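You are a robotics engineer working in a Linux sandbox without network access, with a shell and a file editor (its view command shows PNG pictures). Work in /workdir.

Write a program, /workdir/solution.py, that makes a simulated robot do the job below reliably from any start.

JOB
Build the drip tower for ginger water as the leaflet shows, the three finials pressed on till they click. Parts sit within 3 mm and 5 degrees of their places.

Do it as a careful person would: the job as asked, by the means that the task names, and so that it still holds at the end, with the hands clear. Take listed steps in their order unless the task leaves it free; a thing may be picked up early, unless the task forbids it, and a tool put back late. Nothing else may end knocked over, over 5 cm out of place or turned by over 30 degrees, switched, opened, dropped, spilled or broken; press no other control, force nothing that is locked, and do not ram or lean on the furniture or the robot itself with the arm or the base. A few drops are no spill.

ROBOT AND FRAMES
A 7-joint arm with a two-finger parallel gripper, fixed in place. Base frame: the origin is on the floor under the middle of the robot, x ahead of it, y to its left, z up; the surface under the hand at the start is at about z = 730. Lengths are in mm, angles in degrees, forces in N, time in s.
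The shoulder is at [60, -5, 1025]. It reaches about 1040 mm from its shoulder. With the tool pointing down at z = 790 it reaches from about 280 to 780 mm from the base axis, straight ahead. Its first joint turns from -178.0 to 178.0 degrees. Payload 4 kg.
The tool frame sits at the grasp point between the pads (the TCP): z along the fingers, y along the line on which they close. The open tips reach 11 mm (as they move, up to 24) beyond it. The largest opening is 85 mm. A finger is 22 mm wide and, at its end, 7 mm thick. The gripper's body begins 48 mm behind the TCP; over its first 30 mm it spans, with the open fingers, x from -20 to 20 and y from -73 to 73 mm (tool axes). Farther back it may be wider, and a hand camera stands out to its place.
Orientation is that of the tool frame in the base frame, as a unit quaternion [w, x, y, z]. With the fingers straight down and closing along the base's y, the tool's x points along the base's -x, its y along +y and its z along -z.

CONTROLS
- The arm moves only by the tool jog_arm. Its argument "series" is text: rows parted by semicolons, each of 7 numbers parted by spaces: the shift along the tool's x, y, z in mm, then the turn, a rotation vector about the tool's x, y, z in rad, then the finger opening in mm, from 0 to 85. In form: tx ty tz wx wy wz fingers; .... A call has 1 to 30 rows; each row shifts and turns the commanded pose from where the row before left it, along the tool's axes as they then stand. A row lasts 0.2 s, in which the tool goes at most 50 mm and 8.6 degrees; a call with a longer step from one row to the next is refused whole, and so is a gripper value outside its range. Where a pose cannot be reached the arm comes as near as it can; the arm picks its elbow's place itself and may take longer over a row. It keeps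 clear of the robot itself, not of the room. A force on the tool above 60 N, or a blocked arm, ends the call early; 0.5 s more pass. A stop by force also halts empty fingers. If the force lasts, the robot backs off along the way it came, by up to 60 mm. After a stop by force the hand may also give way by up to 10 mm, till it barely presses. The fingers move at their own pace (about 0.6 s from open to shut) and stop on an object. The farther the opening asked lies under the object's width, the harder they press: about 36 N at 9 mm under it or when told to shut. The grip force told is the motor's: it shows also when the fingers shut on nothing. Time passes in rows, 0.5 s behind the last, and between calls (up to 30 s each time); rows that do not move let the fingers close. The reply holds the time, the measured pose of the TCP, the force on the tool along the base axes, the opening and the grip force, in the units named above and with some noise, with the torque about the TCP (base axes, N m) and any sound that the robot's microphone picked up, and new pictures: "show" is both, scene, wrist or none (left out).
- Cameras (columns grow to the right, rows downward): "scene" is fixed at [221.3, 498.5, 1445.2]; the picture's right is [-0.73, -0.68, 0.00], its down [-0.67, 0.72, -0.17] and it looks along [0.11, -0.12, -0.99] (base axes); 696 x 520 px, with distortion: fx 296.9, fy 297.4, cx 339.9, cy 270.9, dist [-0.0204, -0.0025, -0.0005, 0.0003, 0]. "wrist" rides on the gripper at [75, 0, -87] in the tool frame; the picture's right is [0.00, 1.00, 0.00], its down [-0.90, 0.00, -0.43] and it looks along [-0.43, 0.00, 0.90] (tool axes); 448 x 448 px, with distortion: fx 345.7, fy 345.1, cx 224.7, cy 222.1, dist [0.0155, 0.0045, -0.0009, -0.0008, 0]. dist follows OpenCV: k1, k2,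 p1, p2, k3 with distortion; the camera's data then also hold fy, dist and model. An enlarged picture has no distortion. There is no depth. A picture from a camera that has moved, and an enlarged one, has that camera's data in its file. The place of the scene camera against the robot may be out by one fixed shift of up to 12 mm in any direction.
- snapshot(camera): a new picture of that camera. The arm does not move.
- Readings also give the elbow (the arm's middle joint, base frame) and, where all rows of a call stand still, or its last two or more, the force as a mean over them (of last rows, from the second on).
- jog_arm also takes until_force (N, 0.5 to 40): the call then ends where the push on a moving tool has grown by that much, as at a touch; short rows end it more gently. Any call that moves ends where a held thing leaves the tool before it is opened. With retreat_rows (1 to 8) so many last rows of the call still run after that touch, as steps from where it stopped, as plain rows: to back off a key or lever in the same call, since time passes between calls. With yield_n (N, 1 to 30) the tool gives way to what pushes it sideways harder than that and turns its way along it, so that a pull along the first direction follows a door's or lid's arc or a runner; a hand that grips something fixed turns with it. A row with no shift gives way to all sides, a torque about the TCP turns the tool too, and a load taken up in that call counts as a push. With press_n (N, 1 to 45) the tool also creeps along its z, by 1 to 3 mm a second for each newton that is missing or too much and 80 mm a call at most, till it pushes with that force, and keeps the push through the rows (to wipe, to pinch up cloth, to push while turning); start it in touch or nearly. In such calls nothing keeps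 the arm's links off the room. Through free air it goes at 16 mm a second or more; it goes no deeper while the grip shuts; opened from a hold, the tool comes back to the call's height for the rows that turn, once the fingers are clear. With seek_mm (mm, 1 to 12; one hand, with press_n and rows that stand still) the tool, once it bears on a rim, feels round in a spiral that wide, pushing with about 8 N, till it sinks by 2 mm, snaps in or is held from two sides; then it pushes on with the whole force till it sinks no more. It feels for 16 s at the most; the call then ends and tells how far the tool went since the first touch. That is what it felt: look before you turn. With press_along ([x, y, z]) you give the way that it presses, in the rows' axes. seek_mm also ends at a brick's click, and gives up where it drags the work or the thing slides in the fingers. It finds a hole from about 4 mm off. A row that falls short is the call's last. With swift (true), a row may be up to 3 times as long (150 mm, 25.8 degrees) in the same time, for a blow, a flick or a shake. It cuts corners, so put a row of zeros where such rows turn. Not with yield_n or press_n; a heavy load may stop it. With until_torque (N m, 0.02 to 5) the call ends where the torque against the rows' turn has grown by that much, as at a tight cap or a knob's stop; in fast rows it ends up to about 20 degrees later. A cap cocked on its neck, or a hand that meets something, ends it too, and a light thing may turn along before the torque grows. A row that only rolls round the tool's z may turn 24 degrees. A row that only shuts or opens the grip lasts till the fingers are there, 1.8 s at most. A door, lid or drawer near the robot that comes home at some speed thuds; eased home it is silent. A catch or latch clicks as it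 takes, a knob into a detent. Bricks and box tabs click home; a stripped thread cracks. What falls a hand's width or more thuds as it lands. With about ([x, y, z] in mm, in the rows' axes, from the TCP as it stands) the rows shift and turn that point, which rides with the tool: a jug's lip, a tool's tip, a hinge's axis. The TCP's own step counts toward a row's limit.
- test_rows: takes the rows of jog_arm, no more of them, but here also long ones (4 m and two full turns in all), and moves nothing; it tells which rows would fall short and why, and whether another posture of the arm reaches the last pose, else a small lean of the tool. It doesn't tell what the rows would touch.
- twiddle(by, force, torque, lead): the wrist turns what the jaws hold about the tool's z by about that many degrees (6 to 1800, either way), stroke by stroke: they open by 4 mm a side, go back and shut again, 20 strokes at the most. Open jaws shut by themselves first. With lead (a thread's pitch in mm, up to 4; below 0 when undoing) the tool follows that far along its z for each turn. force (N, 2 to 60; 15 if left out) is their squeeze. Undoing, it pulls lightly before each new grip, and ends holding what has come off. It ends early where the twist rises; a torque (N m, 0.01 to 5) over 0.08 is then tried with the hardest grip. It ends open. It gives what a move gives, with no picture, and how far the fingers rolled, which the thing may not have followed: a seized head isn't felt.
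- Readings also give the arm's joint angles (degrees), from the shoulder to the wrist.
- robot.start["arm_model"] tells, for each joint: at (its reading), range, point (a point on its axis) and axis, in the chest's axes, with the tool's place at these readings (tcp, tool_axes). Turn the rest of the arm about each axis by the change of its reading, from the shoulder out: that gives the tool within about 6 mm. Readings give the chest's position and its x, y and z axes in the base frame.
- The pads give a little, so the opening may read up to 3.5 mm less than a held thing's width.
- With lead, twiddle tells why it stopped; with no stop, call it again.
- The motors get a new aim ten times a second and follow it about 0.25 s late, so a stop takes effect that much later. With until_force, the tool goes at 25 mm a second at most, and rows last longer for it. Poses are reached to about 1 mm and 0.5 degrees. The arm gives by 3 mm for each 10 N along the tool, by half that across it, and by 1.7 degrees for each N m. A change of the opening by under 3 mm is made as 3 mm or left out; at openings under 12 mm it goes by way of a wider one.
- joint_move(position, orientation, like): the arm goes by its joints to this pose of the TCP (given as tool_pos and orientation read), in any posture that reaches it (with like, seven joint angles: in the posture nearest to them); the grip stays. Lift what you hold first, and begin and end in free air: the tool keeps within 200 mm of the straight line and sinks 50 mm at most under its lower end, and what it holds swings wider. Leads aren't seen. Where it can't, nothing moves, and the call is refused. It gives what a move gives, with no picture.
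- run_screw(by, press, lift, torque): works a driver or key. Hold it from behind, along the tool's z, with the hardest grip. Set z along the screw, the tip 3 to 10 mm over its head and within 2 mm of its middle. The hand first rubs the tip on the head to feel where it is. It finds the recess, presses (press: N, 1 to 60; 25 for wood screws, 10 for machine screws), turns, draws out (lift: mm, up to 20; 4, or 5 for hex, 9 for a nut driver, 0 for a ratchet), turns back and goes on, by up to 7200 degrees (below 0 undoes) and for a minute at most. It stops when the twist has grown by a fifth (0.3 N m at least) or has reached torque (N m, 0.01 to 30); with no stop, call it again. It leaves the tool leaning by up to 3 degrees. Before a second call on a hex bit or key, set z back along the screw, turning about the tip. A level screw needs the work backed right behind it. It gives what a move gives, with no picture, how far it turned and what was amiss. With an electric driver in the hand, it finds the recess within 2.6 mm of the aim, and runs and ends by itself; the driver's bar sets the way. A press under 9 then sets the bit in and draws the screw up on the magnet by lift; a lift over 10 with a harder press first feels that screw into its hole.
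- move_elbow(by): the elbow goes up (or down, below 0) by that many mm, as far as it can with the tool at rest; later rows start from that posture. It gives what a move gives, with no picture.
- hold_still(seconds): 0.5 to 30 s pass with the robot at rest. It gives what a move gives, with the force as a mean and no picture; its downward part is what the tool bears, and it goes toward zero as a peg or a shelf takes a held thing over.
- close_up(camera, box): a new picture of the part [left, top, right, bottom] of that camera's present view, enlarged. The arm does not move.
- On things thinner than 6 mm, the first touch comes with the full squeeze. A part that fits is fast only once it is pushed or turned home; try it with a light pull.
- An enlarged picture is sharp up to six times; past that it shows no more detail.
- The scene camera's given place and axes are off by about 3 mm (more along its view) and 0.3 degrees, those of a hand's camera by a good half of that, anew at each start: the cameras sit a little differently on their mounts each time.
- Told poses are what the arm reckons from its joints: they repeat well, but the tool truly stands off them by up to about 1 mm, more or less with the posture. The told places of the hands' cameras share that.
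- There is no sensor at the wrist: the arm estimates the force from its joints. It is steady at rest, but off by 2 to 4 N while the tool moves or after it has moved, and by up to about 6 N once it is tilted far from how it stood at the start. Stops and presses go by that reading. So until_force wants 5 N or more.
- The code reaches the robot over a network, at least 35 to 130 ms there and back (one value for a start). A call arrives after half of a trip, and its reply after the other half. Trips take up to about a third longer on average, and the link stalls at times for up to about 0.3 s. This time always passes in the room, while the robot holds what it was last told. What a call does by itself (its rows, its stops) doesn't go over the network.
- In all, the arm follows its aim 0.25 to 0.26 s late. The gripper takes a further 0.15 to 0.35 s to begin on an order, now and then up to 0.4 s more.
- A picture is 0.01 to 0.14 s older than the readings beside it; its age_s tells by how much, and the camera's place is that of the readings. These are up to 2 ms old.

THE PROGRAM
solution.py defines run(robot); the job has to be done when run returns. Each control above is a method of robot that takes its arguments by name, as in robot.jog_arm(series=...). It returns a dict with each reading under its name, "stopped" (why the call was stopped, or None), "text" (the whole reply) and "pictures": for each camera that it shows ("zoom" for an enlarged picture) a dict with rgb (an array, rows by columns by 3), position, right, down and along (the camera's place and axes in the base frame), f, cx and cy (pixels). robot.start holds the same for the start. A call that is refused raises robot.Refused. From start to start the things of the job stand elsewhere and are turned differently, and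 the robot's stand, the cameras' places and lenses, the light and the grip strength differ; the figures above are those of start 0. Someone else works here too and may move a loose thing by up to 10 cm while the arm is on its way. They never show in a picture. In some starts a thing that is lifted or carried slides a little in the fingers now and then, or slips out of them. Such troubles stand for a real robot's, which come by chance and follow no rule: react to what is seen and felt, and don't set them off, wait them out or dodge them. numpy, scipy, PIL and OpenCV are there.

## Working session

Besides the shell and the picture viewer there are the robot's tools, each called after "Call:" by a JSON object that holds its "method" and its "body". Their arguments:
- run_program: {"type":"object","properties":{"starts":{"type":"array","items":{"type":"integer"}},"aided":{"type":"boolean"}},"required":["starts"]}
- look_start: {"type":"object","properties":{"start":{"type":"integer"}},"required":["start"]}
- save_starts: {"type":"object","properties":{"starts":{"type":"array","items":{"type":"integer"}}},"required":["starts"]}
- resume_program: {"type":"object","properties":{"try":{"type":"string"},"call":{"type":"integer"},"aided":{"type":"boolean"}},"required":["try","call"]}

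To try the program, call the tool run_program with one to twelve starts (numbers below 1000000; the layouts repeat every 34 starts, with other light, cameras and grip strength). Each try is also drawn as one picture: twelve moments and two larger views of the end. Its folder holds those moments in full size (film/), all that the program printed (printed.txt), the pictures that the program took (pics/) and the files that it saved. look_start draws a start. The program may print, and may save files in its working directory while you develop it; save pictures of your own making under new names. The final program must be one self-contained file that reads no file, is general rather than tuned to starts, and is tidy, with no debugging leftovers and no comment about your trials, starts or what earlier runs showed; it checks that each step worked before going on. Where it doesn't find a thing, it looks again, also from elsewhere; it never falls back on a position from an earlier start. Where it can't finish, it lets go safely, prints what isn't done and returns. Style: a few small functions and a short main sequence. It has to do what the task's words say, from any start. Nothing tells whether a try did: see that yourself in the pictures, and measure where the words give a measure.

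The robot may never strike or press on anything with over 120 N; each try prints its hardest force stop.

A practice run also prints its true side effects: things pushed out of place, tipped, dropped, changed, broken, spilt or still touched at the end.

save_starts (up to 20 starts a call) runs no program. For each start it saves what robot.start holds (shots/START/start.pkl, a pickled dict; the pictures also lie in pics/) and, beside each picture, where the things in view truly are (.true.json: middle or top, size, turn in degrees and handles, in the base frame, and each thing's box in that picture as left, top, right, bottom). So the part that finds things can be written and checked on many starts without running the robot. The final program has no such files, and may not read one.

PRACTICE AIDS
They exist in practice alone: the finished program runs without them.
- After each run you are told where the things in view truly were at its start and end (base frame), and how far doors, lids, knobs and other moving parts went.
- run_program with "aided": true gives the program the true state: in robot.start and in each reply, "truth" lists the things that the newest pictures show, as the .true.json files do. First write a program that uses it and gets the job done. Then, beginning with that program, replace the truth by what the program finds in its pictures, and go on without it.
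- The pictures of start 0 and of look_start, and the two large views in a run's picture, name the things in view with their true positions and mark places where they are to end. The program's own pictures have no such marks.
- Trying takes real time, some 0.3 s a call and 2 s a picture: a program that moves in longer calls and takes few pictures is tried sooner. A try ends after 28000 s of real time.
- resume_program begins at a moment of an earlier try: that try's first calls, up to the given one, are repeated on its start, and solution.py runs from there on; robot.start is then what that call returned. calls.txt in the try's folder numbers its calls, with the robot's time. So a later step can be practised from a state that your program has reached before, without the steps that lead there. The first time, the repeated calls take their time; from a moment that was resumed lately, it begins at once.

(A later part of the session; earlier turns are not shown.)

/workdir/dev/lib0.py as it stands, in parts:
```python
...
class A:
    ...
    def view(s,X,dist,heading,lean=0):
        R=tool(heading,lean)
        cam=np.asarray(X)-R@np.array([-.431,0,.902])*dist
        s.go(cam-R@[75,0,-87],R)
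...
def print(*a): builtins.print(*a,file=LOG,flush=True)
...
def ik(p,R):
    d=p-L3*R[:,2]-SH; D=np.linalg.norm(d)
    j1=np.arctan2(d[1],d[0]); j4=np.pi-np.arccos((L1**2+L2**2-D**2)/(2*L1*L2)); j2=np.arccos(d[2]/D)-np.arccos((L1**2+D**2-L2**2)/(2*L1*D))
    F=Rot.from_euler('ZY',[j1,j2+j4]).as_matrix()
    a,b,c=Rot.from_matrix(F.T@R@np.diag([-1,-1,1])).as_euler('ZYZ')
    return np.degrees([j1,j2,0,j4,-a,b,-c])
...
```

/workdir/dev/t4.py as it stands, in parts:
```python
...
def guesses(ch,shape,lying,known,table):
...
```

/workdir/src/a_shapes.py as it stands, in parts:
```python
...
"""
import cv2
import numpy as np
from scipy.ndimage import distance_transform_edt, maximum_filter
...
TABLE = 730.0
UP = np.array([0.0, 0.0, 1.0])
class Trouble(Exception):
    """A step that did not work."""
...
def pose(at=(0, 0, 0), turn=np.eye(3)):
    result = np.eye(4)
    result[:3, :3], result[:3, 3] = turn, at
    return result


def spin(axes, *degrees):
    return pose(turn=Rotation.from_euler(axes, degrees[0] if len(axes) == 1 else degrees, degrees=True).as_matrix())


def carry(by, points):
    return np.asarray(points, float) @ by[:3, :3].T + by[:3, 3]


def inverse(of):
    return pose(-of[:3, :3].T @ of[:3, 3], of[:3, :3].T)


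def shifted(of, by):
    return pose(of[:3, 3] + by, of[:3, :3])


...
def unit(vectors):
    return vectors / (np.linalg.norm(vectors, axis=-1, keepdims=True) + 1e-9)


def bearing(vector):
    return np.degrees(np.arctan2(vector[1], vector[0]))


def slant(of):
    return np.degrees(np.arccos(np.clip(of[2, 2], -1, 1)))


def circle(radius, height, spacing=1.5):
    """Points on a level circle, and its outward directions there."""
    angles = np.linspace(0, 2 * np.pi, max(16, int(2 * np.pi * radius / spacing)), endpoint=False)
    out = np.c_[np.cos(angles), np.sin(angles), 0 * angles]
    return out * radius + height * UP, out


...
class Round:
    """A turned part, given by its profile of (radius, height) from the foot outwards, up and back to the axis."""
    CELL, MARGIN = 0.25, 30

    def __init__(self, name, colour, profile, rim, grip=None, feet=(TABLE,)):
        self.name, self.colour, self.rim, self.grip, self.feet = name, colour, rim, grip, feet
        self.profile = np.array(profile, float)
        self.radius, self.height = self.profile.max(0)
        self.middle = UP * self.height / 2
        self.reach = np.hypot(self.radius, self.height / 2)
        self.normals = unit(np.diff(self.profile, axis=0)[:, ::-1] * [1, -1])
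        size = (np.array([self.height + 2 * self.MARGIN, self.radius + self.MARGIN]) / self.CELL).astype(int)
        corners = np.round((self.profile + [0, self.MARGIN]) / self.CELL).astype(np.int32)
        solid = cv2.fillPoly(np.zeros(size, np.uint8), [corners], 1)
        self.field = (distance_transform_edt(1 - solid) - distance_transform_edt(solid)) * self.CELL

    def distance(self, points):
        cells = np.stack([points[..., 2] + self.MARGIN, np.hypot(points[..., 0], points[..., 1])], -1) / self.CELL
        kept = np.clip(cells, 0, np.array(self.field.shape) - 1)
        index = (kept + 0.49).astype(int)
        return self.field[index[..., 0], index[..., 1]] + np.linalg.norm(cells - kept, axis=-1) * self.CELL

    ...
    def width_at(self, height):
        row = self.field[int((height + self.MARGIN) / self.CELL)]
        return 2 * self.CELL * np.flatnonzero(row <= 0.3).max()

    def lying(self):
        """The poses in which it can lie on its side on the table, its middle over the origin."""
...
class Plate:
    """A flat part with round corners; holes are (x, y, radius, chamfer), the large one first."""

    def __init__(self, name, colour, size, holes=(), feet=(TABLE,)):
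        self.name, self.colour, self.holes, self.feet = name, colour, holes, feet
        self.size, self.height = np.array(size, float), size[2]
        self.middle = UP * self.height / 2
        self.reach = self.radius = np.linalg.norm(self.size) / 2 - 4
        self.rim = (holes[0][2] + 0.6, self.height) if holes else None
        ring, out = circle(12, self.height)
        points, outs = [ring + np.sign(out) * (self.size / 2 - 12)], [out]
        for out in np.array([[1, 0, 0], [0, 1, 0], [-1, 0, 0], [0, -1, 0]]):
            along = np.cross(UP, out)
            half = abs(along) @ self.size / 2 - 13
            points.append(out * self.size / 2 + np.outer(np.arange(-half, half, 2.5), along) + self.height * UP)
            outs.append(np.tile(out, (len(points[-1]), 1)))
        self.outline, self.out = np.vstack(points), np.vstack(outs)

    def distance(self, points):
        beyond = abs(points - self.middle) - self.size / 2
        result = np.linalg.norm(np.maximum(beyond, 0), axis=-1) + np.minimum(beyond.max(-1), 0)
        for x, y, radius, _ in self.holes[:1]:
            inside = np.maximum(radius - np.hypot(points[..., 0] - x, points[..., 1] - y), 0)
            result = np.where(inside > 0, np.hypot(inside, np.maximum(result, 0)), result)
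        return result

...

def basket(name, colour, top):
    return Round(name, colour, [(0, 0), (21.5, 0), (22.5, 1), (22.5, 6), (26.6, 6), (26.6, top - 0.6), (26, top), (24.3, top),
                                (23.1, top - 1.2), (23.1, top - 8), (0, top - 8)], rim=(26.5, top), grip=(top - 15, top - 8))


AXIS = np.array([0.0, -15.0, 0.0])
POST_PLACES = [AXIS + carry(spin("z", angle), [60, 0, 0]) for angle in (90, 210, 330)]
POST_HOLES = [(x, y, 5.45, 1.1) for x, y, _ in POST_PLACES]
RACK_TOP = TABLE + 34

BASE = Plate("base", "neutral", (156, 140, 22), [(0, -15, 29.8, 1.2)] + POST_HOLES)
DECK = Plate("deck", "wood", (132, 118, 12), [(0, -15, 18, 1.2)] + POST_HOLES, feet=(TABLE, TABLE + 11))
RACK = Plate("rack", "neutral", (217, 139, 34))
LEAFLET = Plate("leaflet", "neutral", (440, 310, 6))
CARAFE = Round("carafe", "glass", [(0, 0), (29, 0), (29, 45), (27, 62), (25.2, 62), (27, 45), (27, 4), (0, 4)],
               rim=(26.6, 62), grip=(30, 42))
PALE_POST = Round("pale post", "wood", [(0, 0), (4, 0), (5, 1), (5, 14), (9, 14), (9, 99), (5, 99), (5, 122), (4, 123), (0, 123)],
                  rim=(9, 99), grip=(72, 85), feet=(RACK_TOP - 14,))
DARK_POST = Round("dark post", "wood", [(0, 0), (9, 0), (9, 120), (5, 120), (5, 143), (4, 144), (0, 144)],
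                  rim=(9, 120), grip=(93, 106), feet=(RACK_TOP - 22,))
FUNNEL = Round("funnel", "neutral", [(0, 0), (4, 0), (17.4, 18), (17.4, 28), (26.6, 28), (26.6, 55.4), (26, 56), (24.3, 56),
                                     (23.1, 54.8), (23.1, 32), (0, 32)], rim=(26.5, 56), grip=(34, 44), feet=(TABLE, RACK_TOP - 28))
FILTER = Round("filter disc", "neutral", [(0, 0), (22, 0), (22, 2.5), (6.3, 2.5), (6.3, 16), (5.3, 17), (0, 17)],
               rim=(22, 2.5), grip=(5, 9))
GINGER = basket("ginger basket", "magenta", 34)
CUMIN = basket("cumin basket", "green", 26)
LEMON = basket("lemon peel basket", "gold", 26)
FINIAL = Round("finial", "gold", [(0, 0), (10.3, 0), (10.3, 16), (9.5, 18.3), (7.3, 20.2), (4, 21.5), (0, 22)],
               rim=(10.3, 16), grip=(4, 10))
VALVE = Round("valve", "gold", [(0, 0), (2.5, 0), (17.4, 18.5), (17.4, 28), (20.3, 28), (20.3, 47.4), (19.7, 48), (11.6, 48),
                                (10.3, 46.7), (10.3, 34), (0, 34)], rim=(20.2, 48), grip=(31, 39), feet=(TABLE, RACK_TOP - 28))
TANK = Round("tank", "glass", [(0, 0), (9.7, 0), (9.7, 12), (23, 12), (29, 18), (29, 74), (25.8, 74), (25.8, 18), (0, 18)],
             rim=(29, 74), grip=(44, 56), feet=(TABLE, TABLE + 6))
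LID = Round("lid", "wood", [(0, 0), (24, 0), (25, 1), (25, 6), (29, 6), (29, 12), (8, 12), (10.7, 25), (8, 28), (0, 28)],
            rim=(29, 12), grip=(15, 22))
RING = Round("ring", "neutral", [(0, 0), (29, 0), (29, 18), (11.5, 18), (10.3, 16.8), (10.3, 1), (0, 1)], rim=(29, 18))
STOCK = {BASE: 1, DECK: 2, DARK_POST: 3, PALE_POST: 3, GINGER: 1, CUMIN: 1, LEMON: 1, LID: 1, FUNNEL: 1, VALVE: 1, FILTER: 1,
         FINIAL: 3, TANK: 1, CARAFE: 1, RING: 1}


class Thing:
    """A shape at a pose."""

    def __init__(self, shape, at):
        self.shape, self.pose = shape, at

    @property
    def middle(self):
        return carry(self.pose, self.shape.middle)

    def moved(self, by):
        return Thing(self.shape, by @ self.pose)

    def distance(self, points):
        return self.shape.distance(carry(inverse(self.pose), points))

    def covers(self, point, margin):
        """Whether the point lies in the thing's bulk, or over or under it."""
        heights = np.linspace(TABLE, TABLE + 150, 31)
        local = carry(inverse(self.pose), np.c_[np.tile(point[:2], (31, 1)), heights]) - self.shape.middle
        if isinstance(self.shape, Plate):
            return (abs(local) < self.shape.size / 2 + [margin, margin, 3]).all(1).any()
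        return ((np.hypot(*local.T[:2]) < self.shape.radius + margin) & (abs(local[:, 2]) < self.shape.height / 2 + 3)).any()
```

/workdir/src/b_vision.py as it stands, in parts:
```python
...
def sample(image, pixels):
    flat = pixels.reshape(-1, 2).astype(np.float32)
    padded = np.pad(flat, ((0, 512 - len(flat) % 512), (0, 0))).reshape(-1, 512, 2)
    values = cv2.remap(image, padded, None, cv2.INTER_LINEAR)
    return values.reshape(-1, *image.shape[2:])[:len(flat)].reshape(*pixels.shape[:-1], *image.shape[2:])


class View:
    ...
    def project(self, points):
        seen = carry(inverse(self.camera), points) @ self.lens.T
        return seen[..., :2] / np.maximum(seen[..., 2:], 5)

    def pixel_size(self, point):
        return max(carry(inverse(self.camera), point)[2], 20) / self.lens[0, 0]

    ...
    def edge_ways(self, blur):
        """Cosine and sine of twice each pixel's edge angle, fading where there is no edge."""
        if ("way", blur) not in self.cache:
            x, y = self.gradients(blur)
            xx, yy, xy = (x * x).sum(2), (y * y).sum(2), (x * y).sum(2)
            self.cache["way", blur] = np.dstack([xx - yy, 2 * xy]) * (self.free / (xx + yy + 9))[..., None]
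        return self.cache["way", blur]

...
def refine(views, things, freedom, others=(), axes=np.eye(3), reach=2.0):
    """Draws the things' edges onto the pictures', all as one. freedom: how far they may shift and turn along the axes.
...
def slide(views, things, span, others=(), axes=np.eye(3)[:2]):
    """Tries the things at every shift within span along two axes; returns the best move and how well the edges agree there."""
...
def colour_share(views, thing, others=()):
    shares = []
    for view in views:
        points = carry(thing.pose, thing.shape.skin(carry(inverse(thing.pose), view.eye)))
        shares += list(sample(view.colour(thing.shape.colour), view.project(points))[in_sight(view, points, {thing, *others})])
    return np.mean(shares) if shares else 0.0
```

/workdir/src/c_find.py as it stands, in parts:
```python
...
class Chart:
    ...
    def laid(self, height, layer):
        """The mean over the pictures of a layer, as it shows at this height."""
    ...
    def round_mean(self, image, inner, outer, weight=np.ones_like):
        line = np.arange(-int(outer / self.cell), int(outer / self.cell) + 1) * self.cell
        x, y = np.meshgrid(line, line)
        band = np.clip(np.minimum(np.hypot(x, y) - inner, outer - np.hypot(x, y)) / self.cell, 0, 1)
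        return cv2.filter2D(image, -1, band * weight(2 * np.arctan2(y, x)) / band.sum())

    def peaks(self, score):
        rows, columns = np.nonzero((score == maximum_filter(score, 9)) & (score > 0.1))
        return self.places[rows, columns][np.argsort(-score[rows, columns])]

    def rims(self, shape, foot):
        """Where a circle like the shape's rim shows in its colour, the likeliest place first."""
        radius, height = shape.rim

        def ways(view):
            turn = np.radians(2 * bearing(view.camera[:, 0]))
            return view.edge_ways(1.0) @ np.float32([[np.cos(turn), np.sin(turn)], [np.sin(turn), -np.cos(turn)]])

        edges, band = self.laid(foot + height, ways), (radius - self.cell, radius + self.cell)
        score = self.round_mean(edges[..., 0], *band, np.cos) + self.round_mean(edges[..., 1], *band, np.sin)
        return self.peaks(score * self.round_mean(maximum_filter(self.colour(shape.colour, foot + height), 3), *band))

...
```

View /workdir/v/a.png

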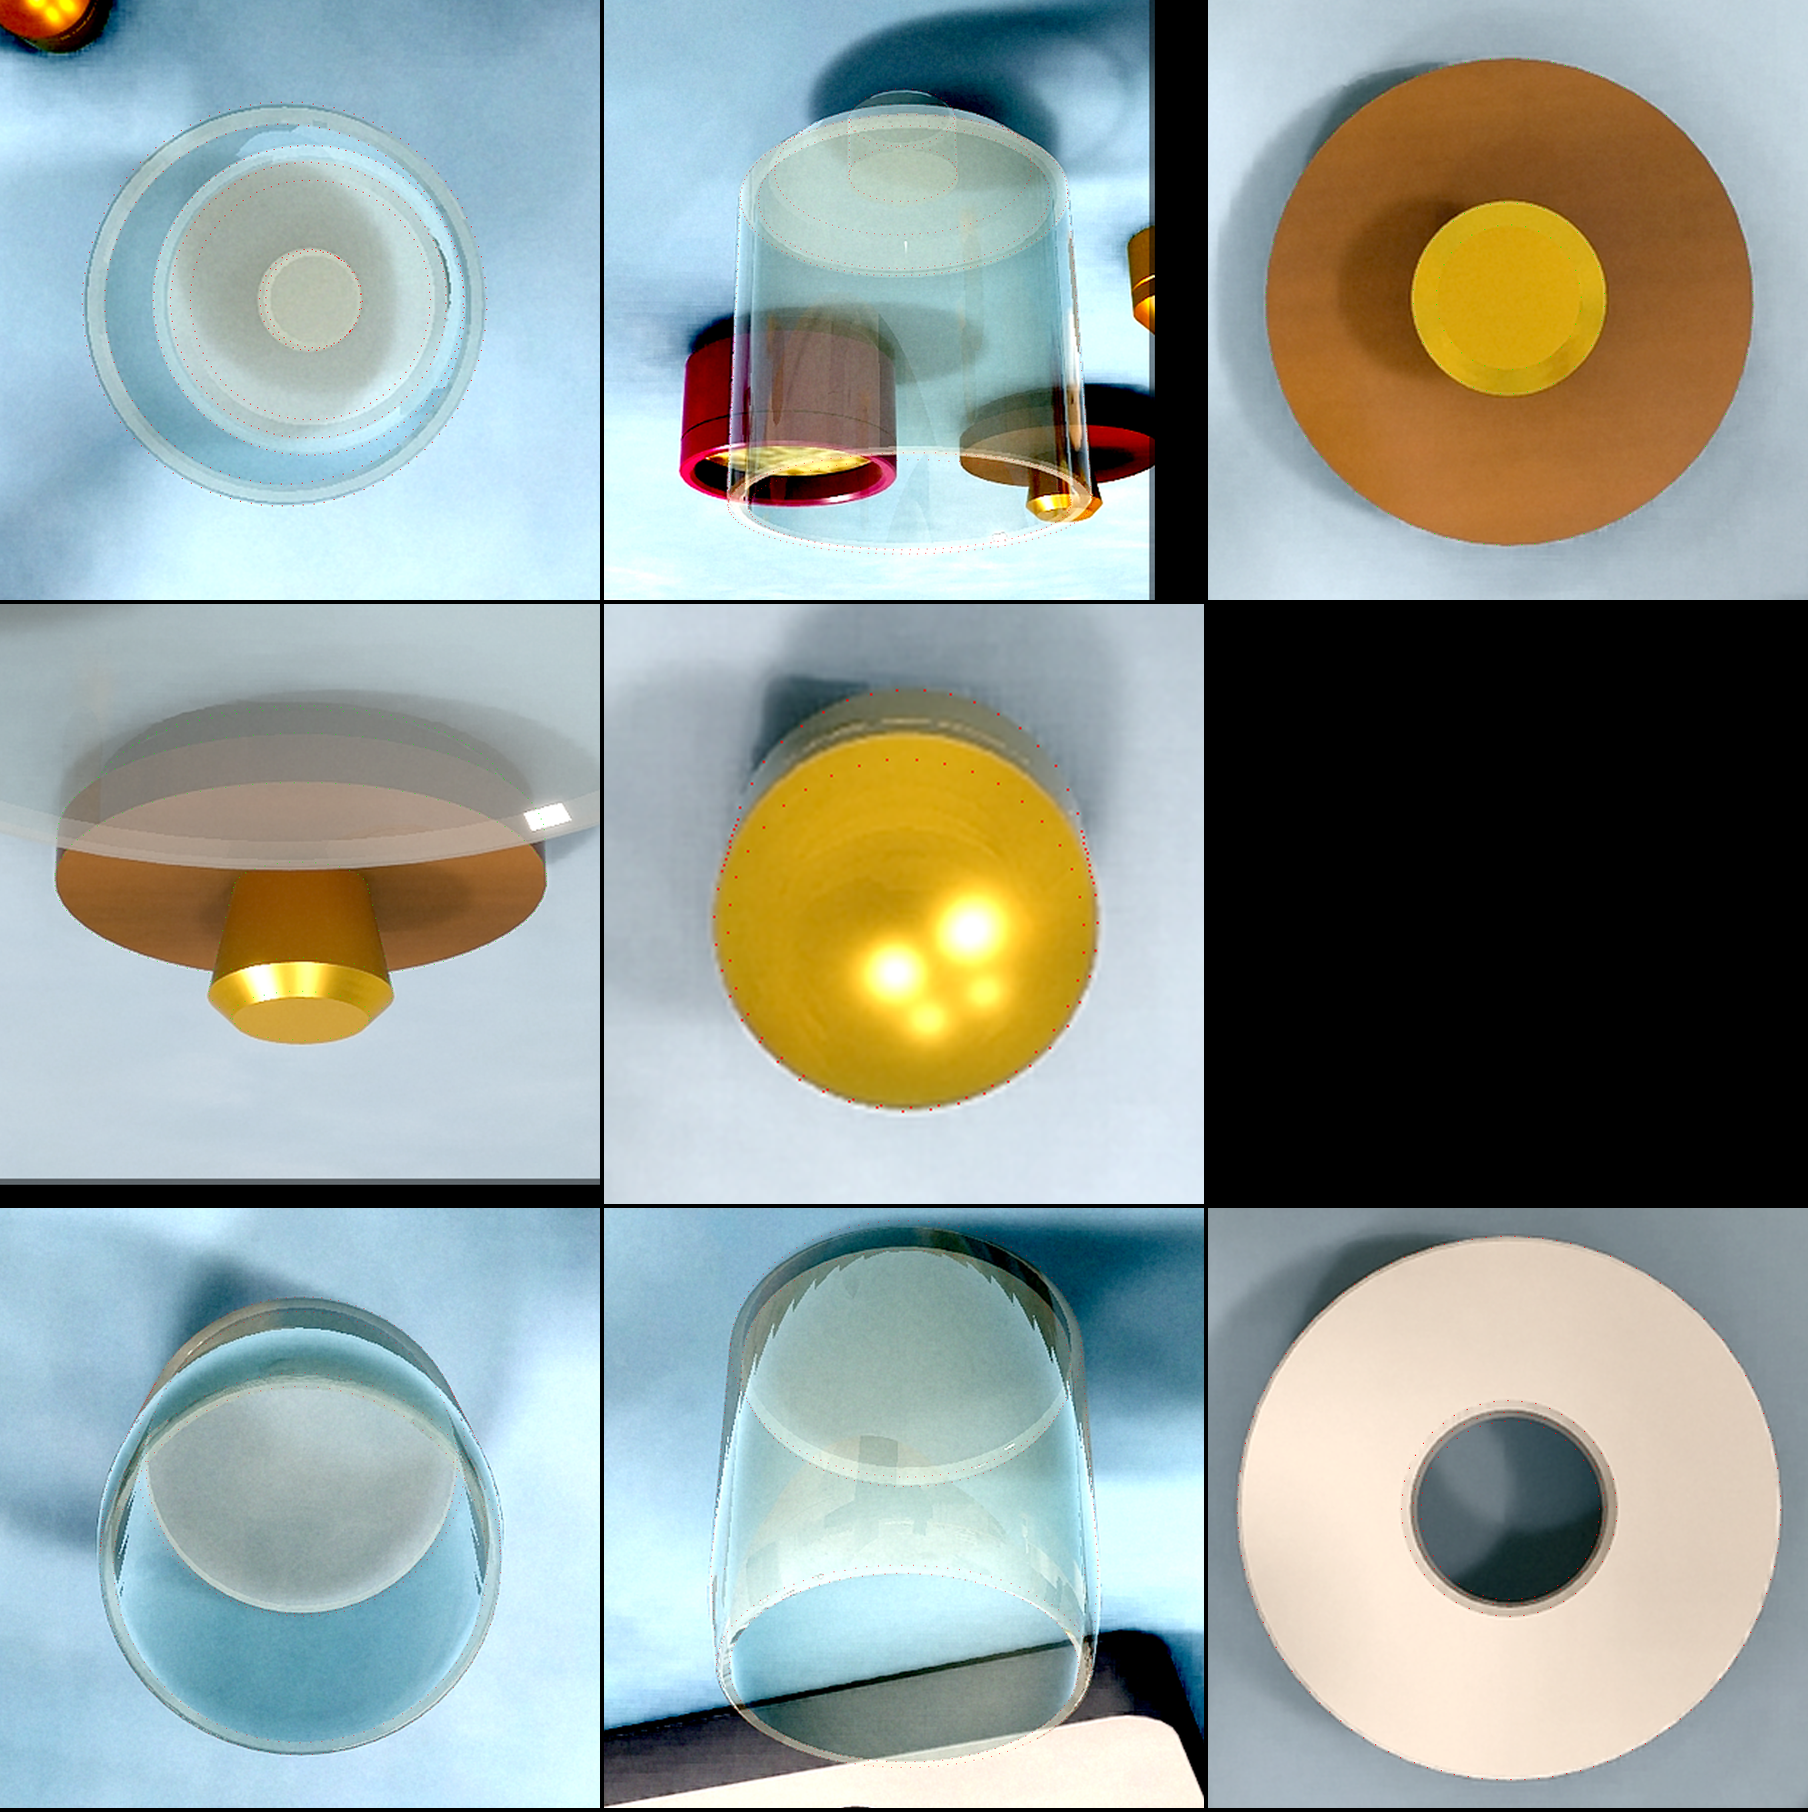

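```bash
cd /workdir; python3 - <<'E'
s=open('/workdir/src/a_shapes.py').read()
i=s.index('def basket('); j=s.index('class Thing:')
s=s[:i]+'''def basket(name, colour, top):
    return Round(name, colour, [(0, 0), (21.5, 0), (22.5, 1), (22.5, 6), (26.6, 6), (26.6, top - 0.6), (26, top), (24.3, top),
                                (23.1, top - 1.2), (23.1, top - 8), (0, top - 8)], rim=(26.5, top), grips=(top - 16, top - 12))


AXIS = np.array([0.0, -15.0, 0.0])
POST_PLACES = [AXIS + carry(spin("z", angle), [60, 0, 0]) for angle in (90, 210, 330)]
POST_HOLES = [(x, y, 5.45, 1.1) for x, y, _ in POST_PLACES]

BASE = Plate("base", "neutral", (156, 140, 22), [(0, -15, 29.8, 1.2)] + POST_HOLES)
DECK = Plate("deck", "wood", (132, 118, 12), [(0, -15, 18, 1.2)] + POST_HOLES)
RACK = Plate("rack", "neutral", (215, 137, 34), corner=5)
LEAFLET = Plate("leaflet", "neutral", (440, 310, 6))
CARAFE = Round("carafe", "glass", [(0, 0), (28.8, 0), (28.8, 45), (26.7, 62), (25, 62), (26.8, 45), (26.8, 4), (0, 4)],
               rim=(26.4, 62), grips=(28, 36))
PALE_POST = Round("pale post", "wood", [(0, 0), (4, 0), (5, 1), (5, 14), (9, 14), (9, 99), (5, 99), (5, 122), (4, 123), (0, 123)],
                  rim=(9, 99), grips=(70, 82, 55))
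DARK_POST = Round("dark post", "wood", [(0, 0), (9, 0), (9, 120), (5, 120), (5, 143), (4, 144), (0, 144)],
                  rim=(9, 120), grips=(91, 103, 76))
FUNNEL = Round("funnel", "neutral", [(0, 0), (4, 0), (17.4, 18), (17.4, 28), (26.6, 28), (26.6, 55.4), (26, 56), (24.3, 56),
                                     (23.1, 54.8), (23.1, 32), (0, 32)], rim=(26.5, 56), grips=(35, 42))
FILTER = Round("filter disc", "neutral", [(0, 0), (22, 0), (22, 2.5), (6.3, 2.5), (6.3, 16), (5.3, 17), (0, 17)],
               rim=(22, 2.5), grips=(9,))
GINGER = basket("ginger basket", "magenta", 34)
CUMIN = basket("cumin basket", "green", 26)
LEMON = basket("lemon peel basket", "gold", 26)
FINIAL = Round("finial", "gold", [(0, 0), (10.3, 0), (10.3, 15), (7.5, 19.5), (4, 21.4), (0, 22)], rim=(10.3, 15), grips=(4, 7))
VALVE = Round("valve", "gold", [(0, 0), (2.5, 0), (17.4, 18.5), (17.4, 28), (20.3, 28), (20.3, 47.4), (19.7, 48), (11.6, 48),
                                (10.3, 46.7), (10.3, 34), (0, 34)], rim=(20.2, 48), grips=(32, 37))
TANK = Round("tank", "glass", [(0, 0), (9.7, 0), (9.7, 12), (23, 12), (28.7, 18), (28.7, 74), (25.7, 74), (25.7, 18), (0, 18)],
             rim=(28.7, 74), grips=(44, 54))
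LID = Round("lid", "wood", [(0, 0), (24, 0), (25, 1), (25, 6), (29, 6), (29, 12), (8, 12), (10.7, 25), (8, 28), (0, 28)],
            rim=(29, 12), grips=(16, 19))
RING = Round("ring", "neutral", [(0, 0), (29, 0), (29, 18), (11.5, 18), (10.3, 16.8), (10.3, 1), (0, 1)], rim=(29, 18))

# The leaflet's steps: the part, the place of its foot in the base's frame, and how far it slides into or onto its seat.
STEPS = [(CARAFE, AXIS + 18 * UP, 4),
         *[(PALE_POST, place + 8 * UP, 14) for place in POST_PLACES],
         (DECK, 107 * UP, 24),
         (FUNNEL, AXIS + 91 * UP, 28),
         (FILTER, AXIS + 123 * UP, 24),
         (GINGER, AXIS + 141 * UP, 6),
         (CUMIN, AXIS + 169 * UP, 6),
         (LEMON, AXIS + 189 * UP, 6),
         *[(DARK_POST, place + 119 * UP, 12) for place in POST_PLACES],
         (DECK, 239 * UP, 24),
         *[(FINIAL, place + 251 * UP, 12) for place in POST_PLACES],
         (VALVE, AXIS + 223 * UP, 28),
         (TANK, AXIS + 259 * UP, 12),
         (LID, AXIS + 327 * UP, 6)]
STOCK = Counter([BASE, RACK, RING] + [shape for shape, _, _ in STEPS])
RACK_PLACES = {PALE_POST: (34.5, 20), DARK_POST: (27.5, 12)}  # distance of the row from the rack's middle, height of the feet
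NESTS = {(RACK, PALE_POST): 20, (RACK, DARK_POST): 12, (RACK, FUNNEL): 6, (RACK, VALVE): 6, (RING, TANK): 1}


'''+s[j:]
s=s.replace('''    def __init__(self, name, colour, profile, rim, grip=None, feet=(TABLE,)):
        self.name, self.colour, self.rim, self.grip, self.feet = name, colour, rim, grip, feet
''','''    def __init__(self, name, colour, profile, rim, grips=()):
        self.name, self.colour, self.rim, self.grips = name, colour, rim, grips
''')
s=s.replace('''    """A turned part, given by its profile of (radius, height) from the foot outwards, up and back to the axis."""''','''    """A turned part. Its profile of (radius, height) runs from the foot outwards, up and back to the axis.

    rim is the circle that shows best from above; grips are heights for the finger tips, the best first.
    """''')
s=s.replace('''    def __init__(self, name, colour, size, holes=(), feet=(TABLE,)):
        self.name, self.colour, self.holes, self.feet = name, colour, holes, feet
''','''    def __init__(self, name, colour, size, holes=(), corner=12):
        self.name, self.colour, self.holes = name, colour, holes
''')
s=s.replace("        self.rim = (holes[0][2] + 0.6, self.height) if holes else None\n","")
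s=s.replace("circle(12, self.height)","circle(corner, self.height)").replace("(self.size / 2 - 12)","(self.size / 2 - corner)").replace("self.size / 2 - 13","self.size / 2 - corner - 1")
s=s.replace("RACK_PLACES = {PALE_POST: (34.5, 20), DARK_POST: (27.5, 12)}  # distance of the row from the rack's middle, height of the feet\n","RACK_PLACES = [(side * x, y, 0) for side in (1, -1) for x in (-83.5, -33.5, 16.5) for y in (-31, 31)]\n")
s=s.replace("NESTS = {","NESTS = {  # how high over the table a part stands in a holder\n    ")
s=s.replace("import cv2\n","from collections import Counter\n\nimport cv2\n")
open('/workdir/src/a_shapes.py','w').write(s)

s=open('/workdir/src/c_find.py').read()
i=s.index('    def rims(')
s=s[:i]+'''    def rims(self, shape):
        """Where a circle like the shape's rim shows in its colour, the likeliest place first."""
        radius, height = shape.rim

        def ways(view):
            turn = np.radians(2 * bearing(view.camera[:, 0]))
            return view.edge_ways(1.0) @ np.float32([[np.cos(turn), np.sin(turn)], [np.sin(turn), -np.cos(turn)]])

        edges, band = self.laid(TABLE + height + 2, ways), (radius - self.cell, radius + self.cell)
        score = self.round_mean(edges[..., 0], *band, np.cos) + self.round_mean(edges[..., 1], *band, np.sin)
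        return self.peaks(score * self.round_mean(maximum_filter(self.colour(shape.colour, TABLE + height), 3), *band))

    def blobs(self, shape):
        """Where a patch of the shape's size and colour shows against the table, the likeliest place first."""
        height, size = TABLE + shape.radius * 0.8, min(shape.radius, shape.height / 2)
        colour = self.colour(shape.colour, height) * (1 - 0.7 * self.colour("table", height))
        return self.peaks(self.round_mean(colour, -2, size) - self.round_mean(colour, 1.4 * size + 4, 2 * size + 8))

    def matches(self, image, pattern, span, yaws):
        """The level poses at which a pattern of weights, given as a function of x and y, fits the image best."""
        line = np.arange(-int(span / self.cell), int(span / self.cell) + 1) * self.cell
        grid = np.stack(np.meshgrid(line, line, 0), -1)[:, :, 0]
        scores = np.stack([cv2.filter2D(image, -1, pattern(*np.moveaxis(carry(spin("z", -yaw), grid), -1, 0)[:2])) for yaw in yaws])
        for spot in self.peaks(scores.max(0)):
            column, row, _ = np.round((spot - self.places[0, 0]) / self.cell).astype(int)
            yield pose(spot + TABLE * UP) @ spin("z", yaws[scores[:, row, column].argmax()])

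    def boxes(self, shape):
        def pattern(x, y):
            beyond = np.maximum(abs(x) - shape.size[0] / 2, abs(y) - shape.size[1] / 2)
            inner, outer = (beyond < 0) * (0.25 + (beyond > -10)), (beyond > 0) & (beyond < 10)
            return inner / inner.sum() - outer / outer.sum()

        return self.matches(self.colour(shape.colour, TABLE + shape.height), pattern, shape.reach + 20, range(0, 180, 3))

    def leaflet(self):
        """The leaflet leans back from a long straight foot that has table before it and at both ends."""
        def pattern(x, y):
            around = (abs(x) < 250) & (abs(y) < 30) & ((y < 0) | (abs(x) > 215))
            sheet = (abs(x) < 205) & (y > 0) & (y < 60)
            return around * (1 + 4 * (y > 0)) / around.sum() - sheet / sheet.sum()

        foot = next(self.matches(2 * self.colour("table", TABLE) - 1, pattern, 260, range(-130, 50, 2)))
        return Thing(LEAFLET, foot @ spin("x", 60) @ pose([0, LEAFLET.size[1] / 2, -LEAFLET.height]))

    def table_outline(self):
        table = cv2.erode(np.uint8(self.colour("table", TABLE) > 0.6), np.ones((3, 3)))
        _, labels, stats, _ = cv2.connectedComponentsWithStats(table)
        return cv2.convexHull(np.float32(self.places[labels == 1 + stats[1:, -1].argmax()][:, :2]))


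def best_views(views, point, count=4):
    """The sharpest pictures of a point."""
    showing = [view for view in views if sample(view.free, view.project(point + 12 * np.eye(3))).min() > 0.99]
    showing.sort(key=lambda view: view.pixel_size(point))
    return [view for view in showing[:count] if view.pixel_size(point) < 2 * showing[0].pixel_size(point)]


def freedom_of(thing):
    """How far from a first guess a thing at rest may be, along and about the base axes."""
    if thing.shape is DECK:
        return [4, 4, 4, 4, 4, 4]
    if isinstance(thing.shape, Plate):
        return [4, 4, 0.01, 0.01, 0.01, 3]
    return [3, 3, 0.01, 0.01, 0.01, 0.01] if slant(thing.pose) < 15 else [3, 3, 0.7, 1.5, 1.5, 8]


def likeness(views, thing, known):
    """How well the pictures bear out the thing's edges and colour, from 0 to 1."""
    edges = np.mean([refine([view], [thing], [0.3, 0.3, 0.01, 0.01, 0.01, 0.01], known, reach=1)[1] for view in views])
    return edges * min(1, 0.1 + 1.3 * colour_share(views, thing, known))


def best_fit(views, guesses, span, known):
    """The best of several guesses at one thing, drawn onto the pictures, after its likeness."""
    views = best_views(views, guesses[0].middle)
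    if not views:
        return 0.0, guesses[0]
    move, _, thing = max(((*slide(views, [guess], span, known), guess) for guess in guesses), key=lambda entry: entry[1])
    thing = thing.moved(move)
    for reach in (4, 2):
        thing = thing.moved(refine(views, [thing], freedom_of(thing), known, reach=reach)[0])
    return likeness(views, thing, known), thing


def overlap(thing, other):
    """Whether two things would take up the same room."""
    if (thing.shape, other.shape) in NESTS or (other.shape, thing.shape) in NESTS:
        return False
    return thing.covers(other.middle, other.shape.radius * 0.2) or other.covers(thing.middle, thing.shape.radius * 0.2)


def standing_at(shape, spot, known):
    """The shape upright at a spot, on the table or in its holder."""
    lifts = [NESTS[thing.shape, shape] for thing in known if (thing.shape, shape) in NESTS and thing.covers(spot, 0)]
    return Thing(shape, pose([*spot[:2], TABLE + max(lifts, default=0)]))


def standing_guesses(chart, shape, known):
    """Yields the guesses at one thing after the other, each with the span over which to slide them."""
    if isinstance(shape, Plate):
        lifts, turns = ((0, 11), range(0, 360, 90)) if shape is DECK else ((0,), (0, 180))
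        for at in chart.boxes(shape):
            yield [Thing(shape, shifted(at, lift * UP) @ spin("z", turn)) for turn in turns for lift in lifts], 8
    elif shape in (PALE_POST, DARK_POST):
        for rack in (thing for thing in known if thing.shape is RACK):
            for spot in carry(rack.pose, RACK_PLACES):
                yield [standing_at(shape, spot, known)], 7
    if isinstance(shape, Round):
        for spot in chart.rims(shape):
            yield [standing_at(shape, spot, known)], 4


def lying_guesses(chart, shape, known):
    for spot in chart.blobs(shape) if isinstance(shape, Round) else ():
        yield [Thing(shape, pose(spot) @ spin("z", yaw) @ rest) for rest in shape.lying() for yaw in range(0, 360, 15)], 14


def likeliest(fits, known, least, spare=0):
    """Those of the fits, best first, that have room and are still missing from the stock."""
    chosen = []
    for score, thing in sorted(fits, key=lambda fit: -fit[0]):
        present = known + [thing for _, thing in chosen]
        missing = STOCK[thing.shape] + spare - sum(other.shape is thing.shape for other in present)
        if score > least and missing > 0 and not any(overlap(thing, other) for other in present):
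            chosen.append((score, thing))
    return chosen
'''
open('/workdir/src/c_find.py','w').write(s)
E
cat > src/d_hand.py <<'E'


# ---------------------------------------------------------------- the shape and reach of the arm

SHOULDER = np.array([60.0, 0.0, 1025.0])
UPPER_ARM, FOREARM, HAND = 420.8, 314.4, 309.4


def tip_reach(opening):
    """How far the finger tips stand beyond the tool's point at this opening."""
    return np.sqrt(57.0 ** 2 - (opening / 2 - 6.5) ** 2) - 33.0


def finger_blocks(opening):
    """The fingers as outlines of (y, z) in the tool's frame, each with half its width: pad, then links."""
    half, tip = opening / 2, tip_reach(opening)
    pad = [(half, tip), (half + 7, tip), (half + 7, tip - 5), (half + 13, tip - 8), (half + 13, tip - 38), (half, tip - 38)]
    links = [(half, tip - 38), (half + 28, tip - 43), (58 + 0.4 * half, -72), (42, -92), (6, -60)]
    return [(np.array(corners) * [side, 1], wide) for corners, wide in ((pad, 11), (links, 19)) for side in (1, -1)]


def prism(corners, wide, spacing):
    """Points on an outline of (y, z) that is drawn out along x to both sides."""
    sides = zip(corners, np.roll(corners, -1, 0))
    around = np.vstack([np.linspace(a, b, int(np.linalg.norm(b - a) / spacing) + 1, endpoint=False) for a, b in sides])
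    return np.vstack([np.c_[np.full(len(around), x), around] for x in np.linspace(-wide, wide, int(2 * wide / spacing) + 2)])


def block(front, back, wide, low, high):
    corners = np.array([(wide, low), (wide, high), (-wide, high), (-wide, low)], float)
    return prism(corners, abs(front - back) / 2, 12) + [(front + back) / 2, 0, 0]


HAND_BODY = np.vstack([block(30, -30, 42, -48, -100), block(97, 60, 22, -82, -116), block(-38, -58, 19, -85, -120),
                       block(78, 30, 46, -136, -170), *(circle(42, z, 15)[0] for z in range(-100, -260, -20))])


@lru_cache(maxsize=None)
def hand_points(opening):
    return np.vstack([prism(corners, wide, 6 if wide < 15 else 11) for corners, wide in finger_blocks(opening)] + [HAND_BODY])


def joints_for(tool):
    """The joint angles that reach this pose with the elbow up, or None."""
    wrist = tool[:3, 3] - HAND * tool[:3, 2] - SHOULDER
    span = np.linalg.norm(wrist)
    if not 290 < span < 724:
        return None
    swing = np.arctan2(wrist[1], wrist[0])
    lift = np.arccos(wrist[2] / span) - np.arccos((UPPER_ARM ** 2 + span ** 2 - FOREARM ** 2) / (2 * UPPER_ARM * span))
    bend = np.pi - np.arccos((UPPER_ARM ** 2 + FOREARM ** 2 - span ** 2) / (2 * UPPER_ARM * FOREARM))
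    rest = Rotation.from_euler("ZY", [swing, lift + bend]).as_matrix().T @ tool[:3, :3] * [-1, -1, 1]
    angles = np.degrees([swing, lift, 0, bend, -np.arctan2(rest[1, 2], rest[0, 2]), np.arccos(np.clip(rest[2, 2], -1, 1)),
                         -np.arctan2(rest[2, 1], -rest[2, 0])])
    return angles if 12 < angles[5] < 113 and abs(angles[4]) < 120 and abs(angles[6]) < 160 else None


def tool_for(angles):
    """The tool's pose at these joint angles, and points along the forearm."""
    swing, lift, _, bend, turn, nod, roll = angles
    elbow = pose(SHOULDER) @ spin("ZY", swing, lift) @ pose(UPPER_ARM * UP) @ spin("y", bend)
    tool = elbow @ pose(FOREARM * UP) @ spin("ZYZ", -turn, nod, 180 - roll) @ pose(HAND * UP)
    return tool, carry(elbow, np.outer(np.linspace(0, FOREARM, 9), UP))


def gap(points, things):
    """The least distance of the points from the things and from the table, as far as it is under 40."""
    least, low, high = min(points[:, 2].min() - TABLE + 2, 40), points.min(0), points.max(0)
    for thing in things:
        middle, reach = thing.middle, thing.shape.reach + 45
        if (middle > low - reach).all() and (middle < high + reach).all():
            near = points[(abs(points - middle) < reach).all(1)]
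            least = min(least, thing.distance(near).min(initial=least))
    return least


def clearance(tools, points, things):
    """The least room for the forearm and for points that ride with the tool, over these poses; below 0 out of reach."""
    postures = [joints_for(tool) for tool in tools]
    if any(angles is None for angles in postures):
        return -50
    forearm = np.vstack([tool_for(angles)[1] for angles in postures[::2]])
    room = min((thing.distance(forearm).min() - 65 for thing in things if thing.middle[2] > 850), default=40)
    return min(room, gap(np.vstack([carry(tool, points) for tool in tools]), things))


# ---------------------------------------------------------------- planning grips and ways

SPARE_OPENING = 12


class Hold:
    """A way to hold a part: the tool's pose in the part's frame, the width between the pads, and how awkward it is."""

    def __init__(self, tips, heading, lean, width, cost):
        self.tool = pose(tips + 5 * UP) @ spin("ZY", heading, 180 - lean) @ pose((5 - tip_reach(width)) * UP)
        self.width, self.cost = round(width), cost + (lean / 22) ** 2
        self.opening = self.width + SPARE_OPENING


def holds_for(shape):
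    """A deck is pinched between its large hole and an edge, a turned part across its axis."""
    holds = []
    if shape is DECK:
        for heading, side, cost in ((0, 74, 0), (90, 66, 0.3), (270, 66, 0.3), (180, 44, 0.8)):
            for lean in range(-24, 25, 6):
                chord, low = np.sqrt(18 ** 2 - (11 / np.cos(np.radians(lean))) ** 2), 1.5 + 10 * np.sin(np.radians(abs(lean)))
                tips = AXIS + carry(spin("z", heading), [0, (side + chord) / 2, low])
                holds += [Hold(tips, heading + flip, lean, side - chord, cost + (lean / 15) ** 2) for flip in (0, 180)]
    else:
        for rank, height in enumerate(shape.grips):
            width = max(shape.width_at(level) for level in np.arange(height, min(height + 15, shape.height)))
            holds += [Hold(height * UP, 0, lean, width, 0.4 * rank + 0.2 * (lean > 0)) for lean in range(-64, 65, 8)]
    return sorted(holds, key=lambda hold: hold.cost)


def column(tool, height):
    return [shifted(tool, rise * UP) for rise in np.linspace(0, 1, 7) ** 1.5 * height]


def best_tool(hold, part, things, rise, avoid=()):
    """The best tool pose for this hold on a part, with room to come and go from straight above, after its cost."""
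    options = []
    for turn in (0,) if part.shape is DECK else range(0, 360, 15):
        tool = part.pose @ spin("z", turn) @ hold.tool
        angles = joints_for(tool)
        if angles is not None and angles[1] > -10 and abs(tool[2, 1]) < 0.25:
            cost = ((180 - slant(tool)) / 30) ** 2 + (angles[6] / 130) ** 2 + max(0, 35 - angles[3]) / 10 + 3 * abs(tool[2, 1])
            options.append((cost + sum(4 * max(0, tool[:3, 1] @ other[:3, 1]) ** 4 for other in avoid), tool))
    best = np.inf, None
    for cost, tool in sorted(options, key=lambda option: option[0]):
        if cost < best[0]:
            room = min(clearance(column(tool, rise), hand_points(hold.opening), things + [part]),
                       clearance([tool], hand_points(hold.width), things))
            if room > 1.5 and cost + max(0, 5 - room) < best[0]:
                best = cost + max(0, 5 - room), tool
    return best


def raised(tool, height):
    """Poses from this one straight up to a height, drawn in towards the shoulder where they would be out of reach."""
    way = [tool]
    while way[-1][2, 3] < height:
        inward = unit((SHOULDER - way[-1][:3, 3]) * [1, 1, 0])
        steps = (shifted(way[-1], 20 * UP + pull * inward) for pull in range(0, 60, 5))
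        way.append(next((step for step in steps if joints_for(step) is not None), None))
        if way[-1] is None:
            return way[:-1]
    return way


def way_between(start, goal, points, things):
    """The lowest clear way: up, across by the joints, and down."""
    ways = []
    for height in range(880, 1240, 40):
        up, down = raised(start, height), raised(goal, height)[::-1]
        ends = [joints_for(up[-1]), joints_for(down[0])]
        if ends[0] is not None and ends[1] is not None:
            count = int(max(abs(ends[1] - ends[0]).max() / 6, np.linalg.norm(up[-1][:3, 3] - down[0][:3, 3]) / 25)) + 2
            across = [tool_for(angles)[0] for angles in np.linspace(*ends, count)]
            ways.append((min(clearance(across, points, things) - 30, clearance(up + down, points, things) - 1), up, across, down))
            if ways[-1][0] >= 0:
                break
    room, *way = max(ways, key=lambda entry: entry[0], default=(-50,))
    if room < -20:
        raise Trouble("there is no clear way for the hand")
    return way
E
cat > src/e_arm.py <<'E'


# ---------------------------------------------------------------- moving the arm

class Arm:
    """The robot, with the pose it was last sent to (aim) and the pose it reads (at)."""

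    def __init__(self, robot):
        self.robot, self.opening = robot, 85
        self.note(robot.start)
        self.aim = self.at

    def note(self, reply):
        self.reply = reply
        self.at = pose(reply["tool_pos"], Rotation.from_quat(np.roll(reply["orientation"], -1)).as_matrix())

    def send(self, rows, **options):
        series = ";".join(" ".join(f"{value:.5f}" for value in (*row, self.opening)) for row in rows)
        self.note(self.robot.jog_arm(series=series, **options))

    def jog(self, way, step=35, **options):
        """Moves through the poses in straight lines; returns whether it came to the end."""
        rows = []
        for goal in way:
            change = inverse(self.aim) @ goal
            turn = Rotation.from_matrix(change[:3, :3]).as_rotvec()
            count = int(max(np.linalg.norm(change[:3, 3]) / step, np.linalg.norm(turn) / 0.13)) + 1
            rows += [np.r_[Rotation.from_rotvec(-turn * row / count).apply(change[:3, 3]), turn] / count for row in range(count)]
            self.aim = goal
        for first in range(0, len(rows), 30):
            self.send(rows[first:first + 30], **options)
            if self.reply["stopped"]:
                break
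        arrived = not self.reply["stopped"] and np.linalg.norm(self.at[:3, 3] - self.aim[:3, 3]) < 6
        if not arrived:
            self.aim = self.at
        return arrived

    def settle(self, tool):
        """Takes up the elbow-up posture at a pose in free air; returns whether it could."""
        try:
            self.note(self.robot.joint_move(position=tool[:3, 3].tolist(), like=joints_for(tool).tolist(),
                                            orientation=np.roll(Rotation.from_matrix(tool[:3, :3]).as_quat(), 1).tolist()))
        except self.robot.Refused:
            return False
        self.aim = self.at if self.reply["stopped"] else tool
        return not self.reply["stopped"]

    def fingers(self, opening):
        """Sets the opening and returns the width that the fingers come to."""
        self.opening = opening
        self.send(np.zeros((1, 6)))
        return self.reply["width"]

    def heard(self, sound):
        return sound in self.reply["text"].lower()
E
sed -i 's/^from collections import Counter/from collections import Counter\nfrom functools import lru_cache/' src/a_shapes.py
cat > dev/t6.py <<'E'
from data import *
np.set_printoptions(precision=1,suppress=True,linewidth=170)
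t=pose([500,200,900])@spin('ZY',170,160)@spin('x',10)
q=joints_for(t); print(q, abs(tool_for(q)[0]-t).max(), len(hand_points(30)))
import lib0; lib0.builtins.print(lib0.ik(t[:3,3],t[:3,:3]))
E
cd dev; python3 t6.py
```

```text
[ 13.6  41.    0.   78.9 -17.7  75.4 -18.6] 1.1368683772161603e-13 992
[ 13.6  41.    0.   78.9 -17.7  75.4 -18.6]
```

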